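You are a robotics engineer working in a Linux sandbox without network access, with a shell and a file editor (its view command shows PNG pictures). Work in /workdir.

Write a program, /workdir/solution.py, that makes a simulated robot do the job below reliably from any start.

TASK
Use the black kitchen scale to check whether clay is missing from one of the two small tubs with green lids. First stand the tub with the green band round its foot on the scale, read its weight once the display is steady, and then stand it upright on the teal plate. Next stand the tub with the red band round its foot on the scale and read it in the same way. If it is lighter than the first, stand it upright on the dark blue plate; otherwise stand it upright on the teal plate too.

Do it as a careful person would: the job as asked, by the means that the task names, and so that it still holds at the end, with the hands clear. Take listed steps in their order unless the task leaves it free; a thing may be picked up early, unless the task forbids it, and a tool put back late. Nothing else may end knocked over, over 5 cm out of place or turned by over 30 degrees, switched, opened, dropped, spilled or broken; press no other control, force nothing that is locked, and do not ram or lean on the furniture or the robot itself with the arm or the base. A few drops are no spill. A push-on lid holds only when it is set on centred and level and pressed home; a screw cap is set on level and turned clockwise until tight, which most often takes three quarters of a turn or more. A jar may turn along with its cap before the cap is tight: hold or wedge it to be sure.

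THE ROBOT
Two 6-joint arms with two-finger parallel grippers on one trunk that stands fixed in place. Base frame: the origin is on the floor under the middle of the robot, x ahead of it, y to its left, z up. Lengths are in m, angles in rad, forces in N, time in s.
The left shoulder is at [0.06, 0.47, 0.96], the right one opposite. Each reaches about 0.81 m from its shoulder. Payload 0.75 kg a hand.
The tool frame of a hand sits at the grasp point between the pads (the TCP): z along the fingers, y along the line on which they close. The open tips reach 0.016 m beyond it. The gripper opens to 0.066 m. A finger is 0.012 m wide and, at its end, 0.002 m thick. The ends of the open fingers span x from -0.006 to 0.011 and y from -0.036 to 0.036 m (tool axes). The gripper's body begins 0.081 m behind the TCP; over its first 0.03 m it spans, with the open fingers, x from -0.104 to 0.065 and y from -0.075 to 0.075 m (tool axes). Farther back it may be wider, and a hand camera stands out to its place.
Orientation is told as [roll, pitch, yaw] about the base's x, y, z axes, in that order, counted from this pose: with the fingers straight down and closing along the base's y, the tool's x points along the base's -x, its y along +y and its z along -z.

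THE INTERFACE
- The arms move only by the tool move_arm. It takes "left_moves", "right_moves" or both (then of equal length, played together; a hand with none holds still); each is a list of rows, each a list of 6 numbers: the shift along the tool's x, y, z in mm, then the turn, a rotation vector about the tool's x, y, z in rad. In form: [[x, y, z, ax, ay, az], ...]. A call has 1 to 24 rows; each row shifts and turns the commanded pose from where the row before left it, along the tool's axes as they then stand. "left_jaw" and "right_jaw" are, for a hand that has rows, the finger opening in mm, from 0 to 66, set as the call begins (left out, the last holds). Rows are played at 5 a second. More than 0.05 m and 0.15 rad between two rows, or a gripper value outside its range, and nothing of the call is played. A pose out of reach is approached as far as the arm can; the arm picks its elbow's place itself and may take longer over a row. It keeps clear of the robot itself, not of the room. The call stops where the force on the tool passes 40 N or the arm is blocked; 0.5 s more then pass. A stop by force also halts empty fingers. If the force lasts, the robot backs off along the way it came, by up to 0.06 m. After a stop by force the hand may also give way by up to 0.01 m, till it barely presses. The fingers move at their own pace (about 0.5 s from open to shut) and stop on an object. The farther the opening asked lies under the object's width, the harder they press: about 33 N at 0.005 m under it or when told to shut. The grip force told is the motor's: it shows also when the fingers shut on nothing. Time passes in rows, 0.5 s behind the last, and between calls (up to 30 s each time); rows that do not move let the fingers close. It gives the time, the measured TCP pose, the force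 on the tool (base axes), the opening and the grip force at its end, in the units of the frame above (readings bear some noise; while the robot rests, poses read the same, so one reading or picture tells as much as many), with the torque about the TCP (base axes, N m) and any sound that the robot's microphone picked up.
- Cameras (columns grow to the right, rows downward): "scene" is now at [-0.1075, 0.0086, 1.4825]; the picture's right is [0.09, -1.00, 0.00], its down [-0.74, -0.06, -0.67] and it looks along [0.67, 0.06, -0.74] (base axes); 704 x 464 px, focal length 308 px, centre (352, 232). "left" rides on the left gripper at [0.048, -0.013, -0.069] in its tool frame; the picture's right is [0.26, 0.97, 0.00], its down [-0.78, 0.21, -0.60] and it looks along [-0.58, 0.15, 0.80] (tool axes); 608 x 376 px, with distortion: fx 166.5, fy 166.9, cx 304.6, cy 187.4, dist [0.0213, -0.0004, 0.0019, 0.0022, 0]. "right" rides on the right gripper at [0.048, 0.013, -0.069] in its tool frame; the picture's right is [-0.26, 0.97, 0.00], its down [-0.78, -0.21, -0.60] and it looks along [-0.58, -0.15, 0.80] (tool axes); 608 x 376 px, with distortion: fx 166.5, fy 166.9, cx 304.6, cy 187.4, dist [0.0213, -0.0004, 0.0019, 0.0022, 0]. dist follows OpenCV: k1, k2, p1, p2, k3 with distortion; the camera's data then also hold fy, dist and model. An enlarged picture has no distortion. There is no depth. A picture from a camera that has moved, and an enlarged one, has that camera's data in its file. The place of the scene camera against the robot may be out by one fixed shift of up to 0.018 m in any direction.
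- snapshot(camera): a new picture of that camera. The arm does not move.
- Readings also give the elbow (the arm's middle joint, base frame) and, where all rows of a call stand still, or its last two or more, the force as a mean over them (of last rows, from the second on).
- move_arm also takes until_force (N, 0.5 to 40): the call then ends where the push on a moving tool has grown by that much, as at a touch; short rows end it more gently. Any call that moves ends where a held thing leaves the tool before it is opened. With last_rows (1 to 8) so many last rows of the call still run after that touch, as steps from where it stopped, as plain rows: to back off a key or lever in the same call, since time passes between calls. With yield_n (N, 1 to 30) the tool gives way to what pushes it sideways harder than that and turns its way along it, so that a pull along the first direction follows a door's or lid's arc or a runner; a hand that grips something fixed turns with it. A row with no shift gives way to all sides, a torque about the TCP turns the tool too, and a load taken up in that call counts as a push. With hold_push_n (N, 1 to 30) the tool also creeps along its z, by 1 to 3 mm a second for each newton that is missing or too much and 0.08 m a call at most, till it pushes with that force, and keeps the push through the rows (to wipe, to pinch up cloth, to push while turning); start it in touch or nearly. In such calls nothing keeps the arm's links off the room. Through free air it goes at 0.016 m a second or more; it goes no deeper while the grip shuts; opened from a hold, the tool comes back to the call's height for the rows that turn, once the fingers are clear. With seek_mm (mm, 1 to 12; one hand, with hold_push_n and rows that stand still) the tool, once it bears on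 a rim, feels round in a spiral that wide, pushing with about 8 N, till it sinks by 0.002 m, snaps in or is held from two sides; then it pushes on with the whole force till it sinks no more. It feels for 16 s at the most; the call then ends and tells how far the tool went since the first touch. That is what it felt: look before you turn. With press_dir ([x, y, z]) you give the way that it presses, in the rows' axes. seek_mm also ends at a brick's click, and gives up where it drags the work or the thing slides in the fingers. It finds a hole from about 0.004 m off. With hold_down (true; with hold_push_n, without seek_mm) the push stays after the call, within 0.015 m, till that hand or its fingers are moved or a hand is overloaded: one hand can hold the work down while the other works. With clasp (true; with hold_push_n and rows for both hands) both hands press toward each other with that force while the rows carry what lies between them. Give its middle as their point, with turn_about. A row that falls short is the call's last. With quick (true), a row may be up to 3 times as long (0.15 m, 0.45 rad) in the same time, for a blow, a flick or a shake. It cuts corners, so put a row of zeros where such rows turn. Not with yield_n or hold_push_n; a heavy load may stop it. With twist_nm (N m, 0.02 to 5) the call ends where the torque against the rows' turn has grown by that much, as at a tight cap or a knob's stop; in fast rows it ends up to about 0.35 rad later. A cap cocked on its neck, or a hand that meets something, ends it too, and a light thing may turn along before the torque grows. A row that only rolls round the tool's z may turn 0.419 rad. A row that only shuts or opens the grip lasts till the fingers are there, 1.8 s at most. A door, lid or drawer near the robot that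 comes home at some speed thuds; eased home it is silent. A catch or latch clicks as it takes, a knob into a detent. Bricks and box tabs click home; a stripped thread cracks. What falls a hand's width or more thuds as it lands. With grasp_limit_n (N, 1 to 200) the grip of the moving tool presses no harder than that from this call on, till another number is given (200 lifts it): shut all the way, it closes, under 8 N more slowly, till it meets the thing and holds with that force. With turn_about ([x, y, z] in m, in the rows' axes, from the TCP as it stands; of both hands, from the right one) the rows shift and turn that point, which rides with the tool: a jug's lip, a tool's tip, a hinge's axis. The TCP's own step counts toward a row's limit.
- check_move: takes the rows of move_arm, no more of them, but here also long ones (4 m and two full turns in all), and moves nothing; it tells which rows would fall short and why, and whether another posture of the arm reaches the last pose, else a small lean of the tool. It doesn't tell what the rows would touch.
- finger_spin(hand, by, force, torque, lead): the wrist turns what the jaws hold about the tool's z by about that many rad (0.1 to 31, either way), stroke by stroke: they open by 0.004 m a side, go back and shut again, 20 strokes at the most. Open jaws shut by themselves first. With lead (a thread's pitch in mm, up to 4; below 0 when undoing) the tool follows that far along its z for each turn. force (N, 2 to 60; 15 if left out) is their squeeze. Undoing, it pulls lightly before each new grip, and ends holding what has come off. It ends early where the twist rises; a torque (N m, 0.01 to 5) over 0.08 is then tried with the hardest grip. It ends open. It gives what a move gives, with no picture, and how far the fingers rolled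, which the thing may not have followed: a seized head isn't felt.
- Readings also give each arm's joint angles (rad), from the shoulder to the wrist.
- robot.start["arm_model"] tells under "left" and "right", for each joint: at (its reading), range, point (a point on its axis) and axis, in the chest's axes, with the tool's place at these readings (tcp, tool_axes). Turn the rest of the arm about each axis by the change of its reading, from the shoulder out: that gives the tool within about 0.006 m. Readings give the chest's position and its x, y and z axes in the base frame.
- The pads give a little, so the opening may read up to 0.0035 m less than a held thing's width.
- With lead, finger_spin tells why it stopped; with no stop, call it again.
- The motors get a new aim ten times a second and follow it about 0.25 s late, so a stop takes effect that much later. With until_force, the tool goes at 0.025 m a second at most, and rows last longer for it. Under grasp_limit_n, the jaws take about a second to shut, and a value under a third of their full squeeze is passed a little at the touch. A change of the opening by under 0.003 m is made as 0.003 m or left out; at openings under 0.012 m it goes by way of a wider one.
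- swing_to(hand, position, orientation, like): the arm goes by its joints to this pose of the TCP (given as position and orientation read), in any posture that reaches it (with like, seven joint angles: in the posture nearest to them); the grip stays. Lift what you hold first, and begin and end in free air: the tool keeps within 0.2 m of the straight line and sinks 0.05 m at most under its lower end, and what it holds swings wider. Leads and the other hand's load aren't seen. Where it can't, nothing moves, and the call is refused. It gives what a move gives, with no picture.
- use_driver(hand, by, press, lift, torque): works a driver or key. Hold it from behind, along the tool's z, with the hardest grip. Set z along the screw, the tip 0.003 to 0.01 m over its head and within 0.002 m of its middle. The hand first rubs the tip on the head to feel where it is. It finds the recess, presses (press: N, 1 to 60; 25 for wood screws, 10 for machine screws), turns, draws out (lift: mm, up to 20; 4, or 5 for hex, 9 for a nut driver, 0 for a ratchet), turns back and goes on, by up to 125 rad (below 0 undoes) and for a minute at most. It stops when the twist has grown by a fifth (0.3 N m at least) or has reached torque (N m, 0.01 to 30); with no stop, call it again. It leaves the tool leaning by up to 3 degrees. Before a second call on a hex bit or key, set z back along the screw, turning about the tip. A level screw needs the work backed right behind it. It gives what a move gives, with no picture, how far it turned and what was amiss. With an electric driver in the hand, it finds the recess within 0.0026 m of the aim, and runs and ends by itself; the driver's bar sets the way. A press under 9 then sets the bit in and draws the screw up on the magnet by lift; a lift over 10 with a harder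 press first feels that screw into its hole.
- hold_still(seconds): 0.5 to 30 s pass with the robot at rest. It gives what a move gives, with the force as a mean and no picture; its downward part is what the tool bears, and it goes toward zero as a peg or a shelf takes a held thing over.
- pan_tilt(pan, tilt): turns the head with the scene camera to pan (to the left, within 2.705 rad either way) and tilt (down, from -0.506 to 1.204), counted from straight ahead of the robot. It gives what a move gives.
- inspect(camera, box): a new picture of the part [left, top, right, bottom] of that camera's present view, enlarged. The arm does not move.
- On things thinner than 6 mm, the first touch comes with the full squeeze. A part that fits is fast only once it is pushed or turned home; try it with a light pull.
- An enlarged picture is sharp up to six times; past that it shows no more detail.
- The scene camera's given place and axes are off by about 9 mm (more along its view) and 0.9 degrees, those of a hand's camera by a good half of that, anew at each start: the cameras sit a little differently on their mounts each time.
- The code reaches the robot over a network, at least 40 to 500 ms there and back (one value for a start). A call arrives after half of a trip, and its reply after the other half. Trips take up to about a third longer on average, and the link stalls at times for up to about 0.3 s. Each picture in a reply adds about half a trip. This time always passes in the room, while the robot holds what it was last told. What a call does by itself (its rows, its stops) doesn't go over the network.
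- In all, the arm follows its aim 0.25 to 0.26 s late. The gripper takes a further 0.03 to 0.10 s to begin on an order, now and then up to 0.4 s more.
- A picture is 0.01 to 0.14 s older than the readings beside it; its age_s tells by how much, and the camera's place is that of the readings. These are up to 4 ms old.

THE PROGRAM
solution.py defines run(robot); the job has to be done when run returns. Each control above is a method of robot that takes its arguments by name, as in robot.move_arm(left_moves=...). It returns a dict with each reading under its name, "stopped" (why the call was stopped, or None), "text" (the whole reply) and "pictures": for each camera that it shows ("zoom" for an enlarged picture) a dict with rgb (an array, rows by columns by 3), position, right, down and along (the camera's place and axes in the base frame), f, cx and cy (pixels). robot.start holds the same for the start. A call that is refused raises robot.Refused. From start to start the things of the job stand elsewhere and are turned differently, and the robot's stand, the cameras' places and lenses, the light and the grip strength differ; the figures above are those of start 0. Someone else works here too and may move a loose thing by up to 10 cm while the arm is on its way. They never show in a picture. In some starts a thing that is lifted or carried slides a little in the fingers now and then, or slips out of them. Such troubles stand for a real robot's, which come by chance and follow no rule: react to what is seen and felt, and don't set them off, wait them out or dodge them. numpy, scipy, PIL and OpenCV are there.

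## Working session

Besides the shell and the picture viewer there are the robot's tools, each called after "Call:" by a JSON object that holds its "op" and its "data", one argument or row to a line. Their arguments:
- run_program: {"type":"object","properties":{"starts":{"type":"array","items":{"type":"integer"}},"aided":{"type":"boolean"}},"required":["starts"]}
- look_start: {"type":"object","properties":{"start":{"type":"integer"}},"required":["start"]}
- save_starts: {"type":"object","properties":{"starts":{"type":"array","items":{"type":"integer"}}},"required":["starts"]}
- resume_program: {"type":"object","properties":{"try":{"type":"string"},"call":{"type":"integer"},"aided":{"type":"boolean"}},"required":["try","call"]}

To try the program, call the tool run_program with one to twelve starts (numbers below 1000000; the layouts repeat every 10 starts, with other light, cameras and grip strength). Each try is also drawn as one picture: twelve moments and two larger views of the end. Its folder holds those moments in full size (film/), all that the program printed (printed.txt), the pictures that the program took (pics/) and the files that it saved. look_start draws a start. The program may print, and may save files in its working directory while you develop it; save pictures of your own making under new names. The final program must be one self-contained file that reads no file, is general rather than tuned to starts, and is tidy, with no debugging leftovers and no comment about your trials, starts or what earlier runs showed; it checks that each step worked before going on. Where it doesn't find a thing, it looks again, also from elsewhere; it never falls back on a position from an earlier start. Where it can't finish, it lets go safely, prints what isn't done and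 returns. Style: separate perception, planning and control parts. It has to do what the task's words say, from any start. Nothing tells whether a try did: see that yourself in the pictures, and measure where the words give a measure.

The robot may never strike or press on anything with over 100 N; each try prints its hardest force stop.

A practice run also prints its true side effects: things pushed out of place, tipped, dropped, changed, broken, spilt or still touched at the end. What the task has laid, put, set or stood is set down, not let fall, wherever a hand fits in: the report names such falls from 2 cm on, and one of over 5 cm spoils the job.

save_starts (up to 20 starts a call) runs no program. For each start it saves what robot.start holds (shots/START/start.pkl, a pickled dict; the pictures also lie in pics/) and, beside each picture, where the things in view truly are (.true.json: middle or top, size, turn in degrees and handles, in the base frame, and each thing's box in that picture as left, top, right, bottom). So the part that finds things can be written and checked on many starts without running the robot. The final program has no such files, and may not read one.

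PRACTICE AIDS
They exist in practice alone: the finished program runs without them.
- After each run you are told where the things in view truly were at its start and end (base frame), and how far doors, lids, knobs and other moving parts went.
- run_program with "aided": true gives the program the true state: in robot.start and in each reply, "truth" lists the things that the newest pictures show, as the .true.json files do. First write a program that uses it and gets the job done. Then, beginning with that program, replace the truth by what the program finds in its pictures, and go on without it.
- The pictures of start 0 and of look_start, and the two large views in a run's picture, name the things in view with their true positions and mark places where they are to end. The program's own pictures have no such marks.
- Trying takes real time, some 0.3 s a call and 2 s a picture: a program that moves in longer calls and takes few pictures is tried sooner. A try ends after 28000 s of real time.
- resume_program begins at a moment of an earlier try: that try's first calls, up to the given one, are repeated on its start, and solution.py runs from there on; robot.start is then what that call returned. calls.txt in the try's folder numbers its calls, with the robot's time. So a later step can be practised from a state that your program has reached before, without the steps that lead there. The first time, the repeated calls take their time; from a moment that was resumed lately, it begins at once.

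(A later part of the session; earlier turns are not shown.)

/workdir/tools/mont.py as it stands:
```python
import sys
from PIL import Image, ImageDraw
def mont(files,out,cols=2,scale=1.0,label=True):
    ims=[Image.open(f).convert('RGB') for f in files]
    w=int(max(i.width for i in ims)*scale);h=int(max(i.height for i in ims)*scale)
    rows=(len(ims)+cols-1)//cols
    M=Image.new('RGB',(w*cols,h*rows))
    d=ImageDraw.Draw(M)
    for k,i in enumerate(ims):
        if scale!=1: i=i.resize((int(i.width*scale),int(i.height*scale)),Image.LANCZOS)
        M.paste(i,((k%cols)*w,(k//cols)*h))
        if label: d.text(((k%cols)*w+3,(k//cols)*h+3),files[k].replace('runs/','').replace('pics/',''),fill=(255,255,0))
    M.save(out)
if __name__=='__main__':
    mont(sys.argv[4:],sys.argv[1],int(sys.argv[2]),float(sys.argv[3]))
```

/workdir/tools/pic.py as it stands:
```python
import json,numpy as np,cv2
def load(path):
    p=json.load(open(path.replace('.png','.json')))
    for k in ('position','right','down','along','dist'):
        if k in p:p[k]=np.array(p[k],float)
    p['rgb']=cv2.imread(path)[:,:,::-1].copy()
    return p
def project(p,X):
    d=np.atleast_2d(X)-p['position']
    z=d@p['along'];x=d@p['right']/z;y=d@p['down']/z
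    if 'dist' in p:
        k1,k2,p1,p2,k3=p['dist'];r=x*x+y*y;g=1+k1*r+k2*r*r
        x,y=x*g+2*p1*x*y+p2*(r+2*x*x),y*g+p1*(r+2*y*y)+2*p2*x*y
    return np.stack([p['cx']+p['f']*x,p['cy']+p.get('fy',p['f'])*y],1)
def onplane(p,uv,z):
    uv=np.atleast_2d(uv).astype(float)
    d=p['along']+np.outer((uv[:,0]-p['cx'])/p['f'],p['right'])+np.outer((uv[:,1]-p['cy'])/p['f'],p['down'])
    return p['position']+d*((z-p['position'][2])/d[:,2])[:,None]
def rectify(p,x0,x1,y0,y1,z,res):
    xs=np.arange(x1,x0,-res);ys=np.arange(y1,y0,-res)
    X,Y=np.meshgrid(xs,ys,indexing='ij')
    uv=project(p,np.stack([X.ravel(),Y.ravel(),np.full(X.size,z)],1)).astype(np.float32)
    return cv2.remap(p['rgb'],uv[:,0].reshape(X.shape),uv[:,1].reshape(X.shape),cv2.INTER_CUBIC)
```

```bash
cd /workdir; ls runs/006_start1 runs/006_start1/pics; ls shots/0 shots/0/pics; cat shots/0/pics/000_scene.true.json | head -80; cat solution.py | tail -50
```

```text
runs/006_start1:
calls.txt
film
film.png
pics
printed.txt
solution.py

runs/006_start1/pics:
000_left.json
000_left.png
000_right.json
000_right.png
000_scene.json
000_scene.png
002_left.json
002_left.png
003_right.json
003_right.png
005_left.json
005_left.png
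006_right.json
006_right.png
009_left.json
009_left.png
010_right.json
010_right.png
013_left.json
013_left.png
014_right.json
014_right.png
015_scene.json
015_scene.png
016_zoom.json
016_zoom.png
017_zoom.json
017_zoom.png
018_zoom.json
018_zoom.png
019_zoom.json
019_zoom.png
020_zoom.json
020_zoom.png
shots/0:
pics
start.pkl

shots/0/pics:
000_left.json
000_left.png
000_left.true.json
000_right.json
000_right.png
000_right.true.json
000_scene.json
000_scene.png
000_scene.true.json
{"time_s": 0.0, "things": [{"name": "modelling clay tub", "centre": [0.38, 0.19, 0.929], "size": [0.056, 0.056, 0.057], "yaw": 90.0, "tilt": 0, "foot_top_z": [0.9, 0.957], "box": [282, 227, 306, 246]}, {"name": "kitchen scale pan", "top": [0.43, 0.012, 0.918], "size": [0.146, 0.14], "yaw": 180.0}, {"name": "side plate", "centre": [0.375, 0.369, 0.911], "size": [0.18, 0.18, 0.022], "yaw": -5.0, "tilt": 0, "foot_top_z": [0.9, 0.922], "box": [182, 205, 259, 260]}, {"name": "modelling clay tub", "centre": [0.38, -0.12, 0.929], "size": [0.056, 0.056, 0.057], "yaw": 90.0, "tilt": 0, "foot_top_z": [0.9, 0.957], "box": [412, 236, 436, 254]}, {"name": "side plate", "centre": [0.43, -0.25, 0.911], "size": [0.18, 0.18, 0.022], "yaw": 90.0, "tilt": 0, "foot_top_z": [0.9, 0.922], "box": [439, 204, 515, 259]}, {"name": "lid", "centre": [0.38, 0.19, 0.956], "size": [0.064, 0.064, 0.01], "yaw": 90.0, "tilt": 0, "foot_top_z": [0.951, 0.961], "box": [278, 212, 306, 234]}, {"name": "lid", "centre": [0.38, -0.12, 0.956], "size": [0.064, 0.064, 0.01], "yaw": 90.0, "tilt": 0, "foot_top_z": [0.951, 0.961], "box": [413, 220, 441, 242]}, {"name": "kitchen scale tare button", "centre": [0.375, 0.116, 0.919], "handles": [[0.375, 0.116, 0.921]], "moves": "slides", "axis": [0.0, 0.0, -1.0], "now": -0.0, "shut_open": [0.0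, 0.002], "box": [321, 234, 328, 240]}, {"name": "kitchen scale", "centre": [0.43, 0.03, 0.909], "size": [0.17, 0.22, 0.018], "yaw": 180.0, "tilt": 0, "foot_top_z": [0.9, 0.918], "box": [314, 199, 407, 253]}, {"name": "rice cooker heat dial", "centre": [0.583, 0.11, 0.952], "handles": [[0.584, 0.11, 0.952]], "moves": "turns", "axis": [-1.0, 0.0, 0.0], "pivot": [0.593, 0.11, 0.952], "now": 210.0, "shut_open": [210.0, 0.0], "box": [331, 166, 343, 181]}, {"name": "rice cooker lid", "centre": [0.713, 0.11, 1.115], "size": [0.24, 0.236, 0.063], "yaw": -90.0, "tilt": 0, "foot_top_z": [1.083, 1.146], "handles": [[0.713, 0.11, 1.138]], "box": [296, 78, 385, 125]}, {"name": "slow cooker heat dial", "centre": [0.583, -0.32, 0.952], "handles": [[0.584, -0.32, 0.952]], "moves": "turns", "axis": [-1.0, 0.0, 0.0], "pivot": [0.593, -0.32, 0.952], "now": 210.0, "shut_open": [210.0, 0.0]}, {"name": "rice cooker", "centre": [0.713, 0.11, 0.995], "size": [0.3, 0.236, 0.19], "yaw": -90.0, "tilt": 0, "foot_top_z": [0.9, 1.09], "handles": [[0.713, -0.03, 1.052], [0.713, 0.25, 1.052]], "box": [296, 104, 394, 181]}, {"name": "side plate", "centre": [0.435, -0.45, 0.911], "size": [0.2, 0.2, 0.022], "yaw": 90.0, "tilt": 0, "foot_top_z": [0.9, 0.922], "box": [516, 205, 606, 267]}]}        if verbose: print(h,'t',s.last['t'],'at',q,'err mm',(q-p)*1000,'deg',np.degrees(Rot.from_matrix(B@R.T).as_rotvec()).round(2),'F',s.last[h+'_ft_force'],'gap',s.last[h+'_finger_gap'],s.last[h+'_grasp_force'])
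    def zoom(s,X,h):
        u,v=proj(s.scene,X)
        w=h*704/464
        return s.r.inspect(camera='scene',box=[int(u-w),int(v-h),int(u+w),int(v+h)])
SH={'left':np.array([0.06,0.47]),'right':np.array([0.06,-0.47])}
def radial(h,p): 
    d=np.array(p[:2])-SH[h]; return np.arctan2(d[1],d[0])
class Dev2(Dev):
    def __init__(s,robot):
        Dev.__init__(s,robot); s.cmd={h:s.pose(h) for h in SH}
    def rep(s,h,tag=''):
        q,B=s.pose(h);p,R=s.cmd[h]
        print(tag,h,'t',s.last['t'],'at',q,'err',((q-p)*1000).round(1),'deg',np.degrees(Rot.from_matrix(B@R.T).as_rotvec()).round(2),'F',s.last[h+'_ft_force'],'gap',s.last[h+'_finger_gap'],s.last[h+'_grasp_force'],s.last[h+'_joint angles'] if tag=='J' else '')
    def mv(s,h,p,R=None,jaw=None,step=0.03,ang=0.1,tag='',**kw):
        p0,A=s.cmd[h]; p=np.array(p,float)
        if R is None:R=A
        rows=s.rows(p0,A,p,R,step,ang)
        for i in range(0,len(rows),24):
            a={h+'_moves':rows[i:i+24]}
            if jaw is not None:a[h+'_jaw']=jaw
            s.last=s.r.move_arm(**a,**kw)
            if s.last['stopped']: print('STOP',s.last['stopped']);break
        s.cmd[h]=(p,R); s.rep(h,tag)
    def rel(s,h,d,**kw): s.mv(h,s.cmd[h][0]+np.array(d),**kw)
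    def hold(s,h,t=0.5,n=1):
        for i in range(n):
            s.last=s.r.hold_still(seconds=t); s.rep(h,'  hold')
    def snap(s,c):
        r=s.r.snapshot(camera=c); return r
def run(robot):
    d=Dev2(robot)
    log=[]
    def both(tilt,z,r=0.24):
        a={}
        for h,sg in (('left',1),('right',-1)):
            yaw=0.3*sg
            p=np.array([0.06+r*np.cos(yaw),SH[h][1]+r*np.sin(yaw),z]);R=ori(yaw,np.radians(tilt))
            a[h]=d.rows(*d.cmd[h],p,R,0.04,0.12);d.cmd[h]=(p,R)
        n=max(len(v) for v in a.values())
        d.last=robot.move_arm(**{h+'_moves':v+[[0]*6]*(n-len(v)) for h,v in a.items()},left_jaw=66,right_jaw=66)
        for h in SH:
            d.rep(h,'J');log.append((h,tilt,d.snap(h)['pictures'][h],d.pose(h)))
    both(0,1.12);both(-25,1.10,0.2);both(70,1.18,0.27);both(35,1.08)
    d.snap('scene')
    T=robot.start['truth']
    for t in T:
        if t['name']=='modelling clay tub': d.zoom(t['centre'],38)
        if t['name']=='side plate' and t['size'][0]<0.19: d.zoom(t['centre'],55)
        if t['name']=='kitchen scale': d.zoom(np.array(t['centre'])+[0,0.086,0.009],38)
```

View /workdir/start0/pics/000_scene.png

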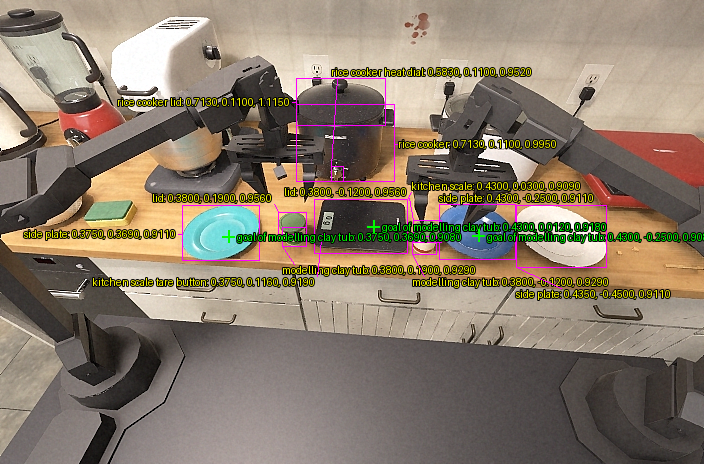

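```bash
cd /workdir; python3 tools/mont.py /tmp/a.png 3 0.7 runs/006_start1/pics/015_scene.png runs/006_start1/pics/01[6-9]_zoom.png runs/006_start1/pics/020_zoom.png; python3 tools/mont.py /tmp/b.png 2 1.2 runs/004_start0/pics/0{13,31,53}_left.png runs/004_start0/pics/{105,122,143}_right.png
```

```text
(no output)
```

View /tmp/a.png

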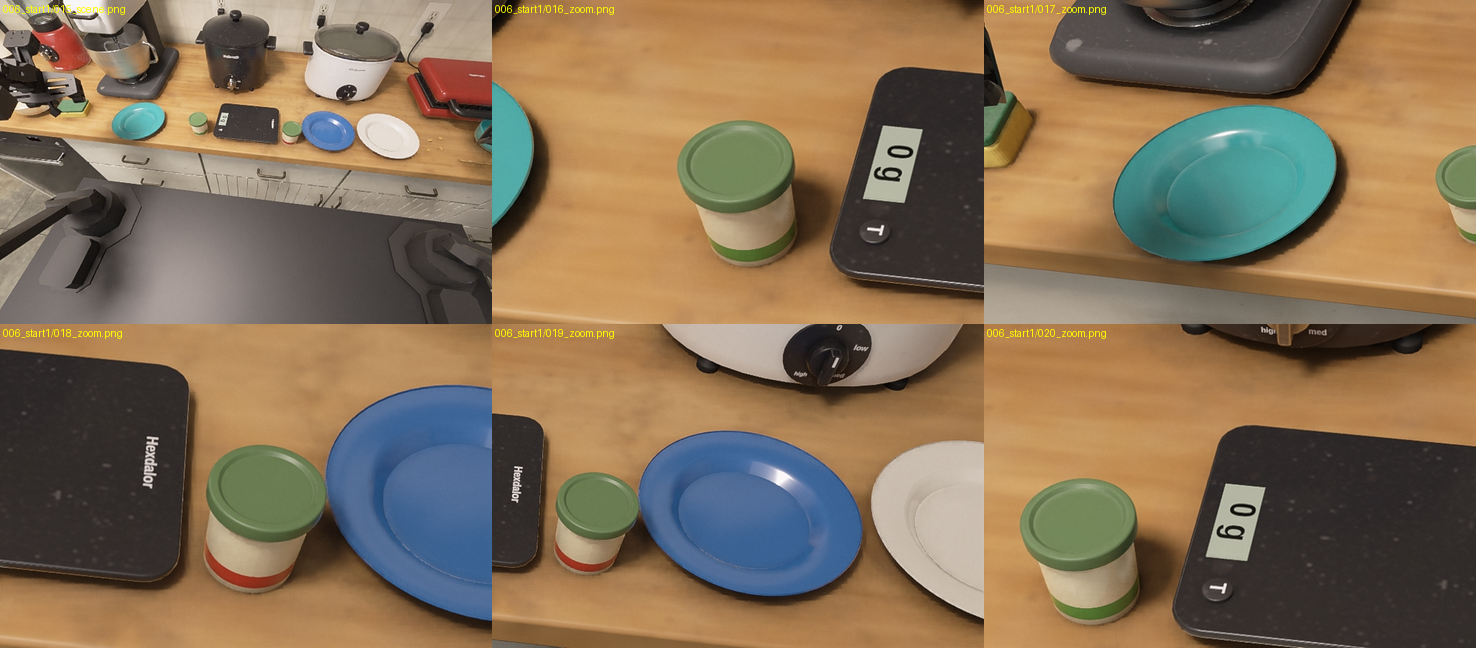

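View /tmp/b.png

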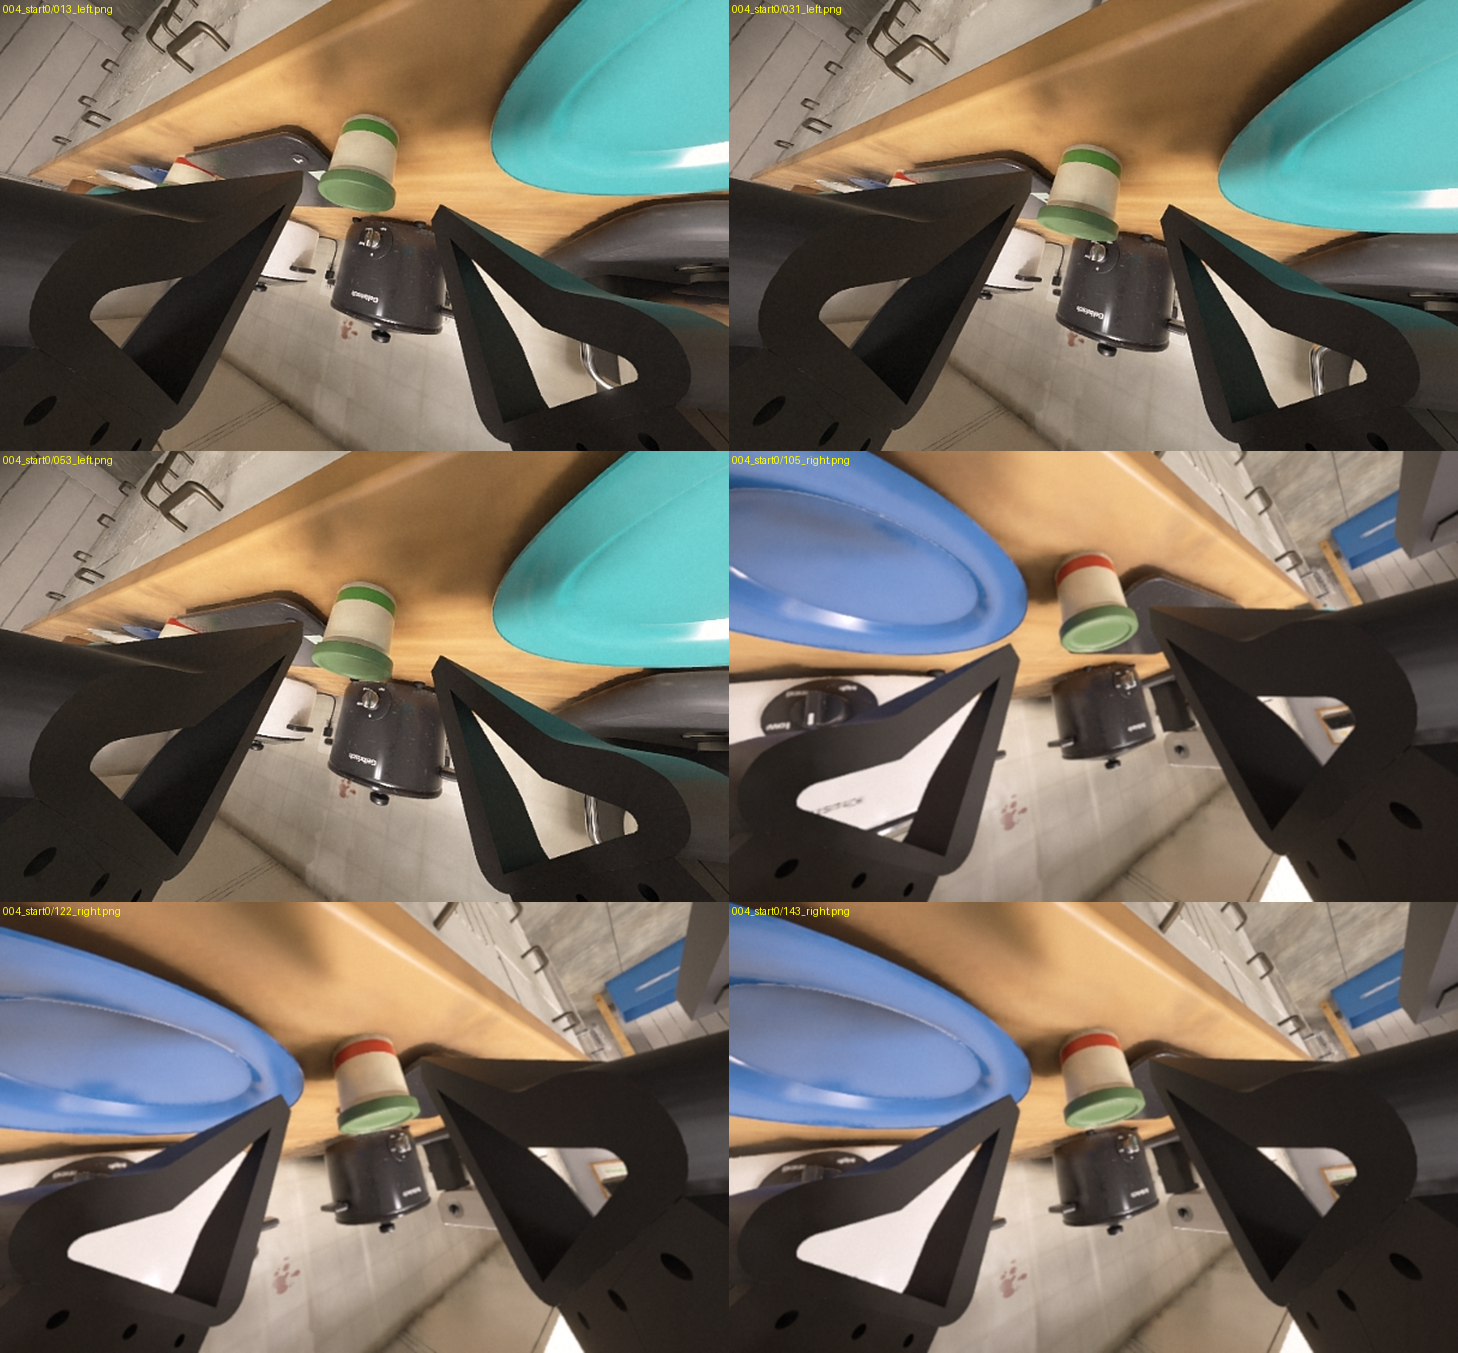

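```bash
cd /workdir; cat > /tmp/ff2.py <<'EOF'
import sys,glob;sys.path.insert(0,'tools')
from pic import *
from scipy.spatial.transform import Rotation as Rot
from scipy.optimize import least_squares
from scipy.ndimage import map_coordinates
np.set_printoptions(precision=2,suppress=True,linewidth=200)
MO={'left':(np.array([0.048,-0.0126,-0.069]),np.array([[0.2563,0.9666,0],[-0.7758,0.2057,-0.5966],[-0.5767,0.1528,0.8025]])),
'right':(np.array([0.048,0.0126,-0.069]),np.array([[-0.2562,0.9666,0],[-0.7757,-0.2056,-0.5966],[-0.5767,-0.1528,0.8025]]))}
data=[]
for cam in ['left','right']:
    for s in [1,2,3,4,5,6,7,8,9,13,16,18]:
        fs=sorted(glob.glob(f'runs/006_start{s}/pics/*_{cam}.png'))
        ps=[load(f) for f in fs]
        rgb=np.max([ps[i]['rgb'] for i in (1,2,3,4)],0)
        data.append(dict(cam=cam,s=s,rgb=rgb,p=ps[0],o0=MO[cam][0],A0=MO[cam][1]))
        if s<4: print(ps[0]['f'],ps[0]['fy'],ps[0]['cx'],ps[0]['cy'],ps[0]['dist'])
def pj(d,q,X):
    c=(X-d['o0']-q[:3]/1000)@Rot.from_rotvec(np.radians(q[3:])).as_matrix()@d['A0'].T
    p=d['p']
    x,y=c[:,0]/c[:,2],c[:,1]/c[:,2];k1,k2,p1,p2,k3=d['p']['dist'];r=x*x+y*y;g=1+k1*r+k2*r*r
    return np.stack([p['cx']-.5+p['f']*(x*g+2*p1*x*y+p2*(r+2*x*x)),p['cy']-.5+p['fy']*(y*g+p1*(r+2*y*y)+2*p2*x*y)],1)
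m0=np.array([14.3,47.8,-14, 8.1,35.2,16, 8,33.5,16, -1.9,33.5,16, -13.2,36.4,-18])
def model(m):
    V=m.reshape(5,3)/1000;P=[];T=[]
    for sg in (1,-1):
        W=V*[1,sg,1]
        for a,b,n in ((0,1,24),(2,3,8),(3,4,24)):
            t=np.linspace(0.15,0.85,n) if n==8 else np.linspace(0.04,0.96,n)
            P.append(W[a]+np.outer(t,W[b]-W[a]));T.append(np.tile((W[b]-W[a])*sg,(n,1)))
    return np.vstack(P),np.vstack(T)
def normals(d,q,P,T):
    u=pj(d,q,P);t=pj(d,q,P+T*0.01)-u;t/=np.linalg.norm(t,axis=1)[:,None]
    return u,np.stack([-t[:,1],t[:,0]],1)
def edges(sc,u,n,reach):
    st=np.arange(-reach-2,reach+2.01,0.5);g=u[:,None]+st[None,:,None]*n[:,None]
    pr=map_coordinates(sc,[g[...,1],g[...,0]],order=1,mode='nearest')
    dr=pr[:,:-4]-pr[:,4:];k=1+np.argmax(dr[:,1:-1],1);i=np.arange(len(u))
    a,b,c=dr[i,k-1],dr[i,k],dr[i,k+1]
    off=st[k+2]+0.5*np.clip(0.5*(a-c)/np.minimum(a-2*b+c,-1e-6),-1,1)
    return u+n*off[:,None],b
P,T=model(m0)
for d in data:
    d['sc']=-cv2.GaussianBlur(d['rgb'].astype(np.float32),(0,0),0.8).max(2)
    u,n=normals(d,np.zeros(6),P,T)
    G=np.stack(np.meshgrid(*[np.arange(-10,10.1,1.25)]*3),-1).reshape(-1,3)
    U=pj(d,np.zeros(6),(P[None]-G[:,None]/1000).reshape(-1,3)).reshape(len(G),-1,2)
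    f=lambda w:map_coordinates(d['sc'],[w[...,1],w[...,0]],order=1,mode='nearest')
    S=np.clip(f(U-2.5*n)-f(U+2.5*n),-30,50).mean(1)
    d['q']=np.r_[G[np.argmax(S)],0,0,0];d['S']=S.max()
m=m0.copy()
free=[0,1,3,4,9,12,13]
for it in range(5):
    P,T=model(m)
    for d in data:
        u,n=normals(d,d['q'],P,T);e,b=edges(d['sc'],u,n,[4,3,2,2,2][it]);d['e'],d['n'],d['w']=e,n,np.clip((b-8)/25,0,1)
    def unpack(x):
        mm=m0.copy();mm[free]=x[:len(free)];return mm,x[len(free):].reshape(-1,6)
    def res(x):
        mm,Q=unpack(x);P,_=model(mm);r=[]
        for d,q in zip(data,Q):
            r.append(d['w']*((pj(d,q,P)-d['e'])*d['n']).sum(1)/0.3);r.append(q/[4,4,4,1,1,1])
        r.append((mm-m0)/3)
        return np.concatenate(r)
    r=least_squares(res,np.r_[m[free],np.concatenate([d['q'] for d in data])],loss='soft_l1',max_nfev=12)
    m,Q=unpack(r.x)
    for d,q in zip(data,Q):d['q']=q
    print(m.reshape(5,3).round(2).tolist(),r.cost)
P,T=model(m)
for d in data:
    rr=((pj(d,d['q'],P)-d['e'])*d['n']).sum(1)[d['w']>0.5]
    print(d['cam'],d['s'],d['q'],round(d['S'],1),len(rr),np.median(np.abs(rr)).round(2))
for cam in ('left','right'):print(np.mean([d['q'] for d in data if d['cam']==cam],0),np.std([d['q'] for d in data if d['cam']==cam],0))
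ims=[]
for d in data[::4][:9]:
    S=2;im=cv2.resize(d['rgb'],None,fx=S,fy=S,interpolation=cv2.INTER_CUBIC);im=(255*(im/255.)**0.6).astype(np.uint8)
    for u in pj(d,d['q'],P):cv2.circle(im,tuple(np.round((u+0.5)*S).astype(int).tolist()),1,(255,0,255),-1)
    ims.append(im[110*S:280*S,150*S:460*S])
cv2.imwrite('/tmp/a.png',np.vstack([np.hstack(ims[i:i+2]) for i in (0,2,4)])[:,:,::-1])
EOF
time python3 /tmp/ff2.py
```

```text
166.5 166.9 304.6 187.4 [ 0.02 -0.    0.    0.    0.  ]
166.5 166.9 304.6 187.4 [ 0.02 -0.    0.    0.    0.  ]
166.5 166.9 304.6 187.4 [ 0.02 -0.    0.    0.    0.  ]
166.5 166.9 304.6 187.4 [ 0.02 -0.    0.    0.    0.  ]
166.5 166.9 304.6 187.4 [ 0.02 -0.    0.    0.    0.  ]
166.5 166.9 304.6 187.4 [ 0.02 -0.    0.    0.    0.  ]
[[14.23, 47.56, -14.0], [7.86, 35.42, 16.0], [8.0, 33.5, 16.0], [-2.08, 33.5, 16.0], [-13.56, 36.4, -18.0]] 566.0919172181377
[[14.93, 47.2, -14.0], [8.29, 35.5, 16.0], [8.0, 33.5, 16.0], [-1.65, 33.5, 16.0], [-13.01, 36.45, -18.0]] 296.06275722223234
[[14.68, 47.19, -14.0], [8.04, 35.45, 16.0], [8.0, 33.5, 16.0], [-1.9, 33.5, 16.0], [-13.2, 36.41, -18.0]] 295.0288532204824
[[14.7, 47.15, -14.0], [8.04, 35.45, 16.0], [8.0, 33.5, 16.0], [-1.9, 33.5, 16.0], [-13.17, 36.41, -18.0]] 295.89229119571655
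[[14.7, 47.2, -14.0], [8.05, 35.47, 16.0], [8.0, 33.5, 16.0], [-1.89, 33.5, 16.0], [-13.18, 36.41, -18.0]] 295.2590510685452
left 1 [ 4.99 -0.05 -6.75 -0.72 -0.14 -0.32] 48.6 105 0.11
left 2 [-0.66  0.95  0.03  0.21 -0.57 -0.4 ] 50.0 112 0.08
left 3 [ 3.19 -2.94 -4.87 -0.05  0.26  0.11] 50.0 112 0.07
left 4 [ 6.02 -2.84 -7.59  0.29  0.13  0.02] 50.0 112 0.08
left 5 [-2.46  1.9   3.18 -0.72 -0.1  -0.22] 50.0 112 0.08
left 6 [-1.58 -0.7  -4.03 -0.1   0.32 -0.5 ] 50.0 112 0.08
left 7 [-3.12 -2.32 -0.63  0.27 -0.34  0.33] 50.0 112 0.06
left 8 [-0.67 -1.2  -6.24  0.51 -0.06 -0.12] 50.0 112 0.09
left 9 [ 7.37  2.13 -0.03 -0.3  -0.2  -1.24] 50.0 112 0.11
left 13 [-0.2   0.42  6.33 -0.55  0.53 -0.44] 50.0 112 0.07
left 16 [-2.73 -0.43 -0.48  0.23 -0.4  -0.18] 50.0 112 0.07
left 18 [-4.08  0.68  5.28  0.3   0.1  -0.61] 50.0 112 0.07
right 1 [-0.71 -1.54 -0.49 -0.19  0.26 -0.62] 50.0 112 0.06
right 2 [-8.24  3.37  0.38 -0.23 -0.16  0.04] 50.0 112 0.07
right 3 [ 4.09  0.28 -2.55 -0.45  0.07  0.11] 50.0 112 0.06
right 4 [-4.4  -0.62 -5.47 -0.08 -0.61  0.36] 49.9 112 0.08
right 5 [  5.38  -5.18 -14.61  -0.04  -0.19  -0.18] 49.4 112 0.07
right 6 [-3.44 -1.05 -1.72  0.04 -0.03  0.37] 50.0 112 0.07
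right 7 [-4.24 -0.07 -5.16  0.08 -0.38 -0.01] 50.0 112 0.04
right 8 [-5.43 -6.36  1.29 -0.19 -0.39  0.03] 50.0 112 0.07
right 9 [  6.89   1.24 -10.69   0.39  -0.17  -0.36] 50.0 112 0.06
right 13 [ 4.61  3.48 -7.27 -0.4  -0.45  0.05] 50.0 112 0.06
right 16 [-0.68 -1.    4.63 -0.31 -0.5  -0.29] 50.0 112 0.07
right 18 [ 8.9  -1.76 -3.24 -0.33  0.08  0.01] 50.0 112 0.07
[ 0.51 -0.37 -1.32 -0.05 -0.04 -0.3 ] [3.72 1.64 4.47 0.41 0.31 0.38]
[ 0.23 -0.77 -3.74 -0.14 -0.21 -0.04] [5.33 2.79 5.1  0.23 0.26 0.27]
real	0m10.662s
user	0m15.637s
sys	0m0.337s
```

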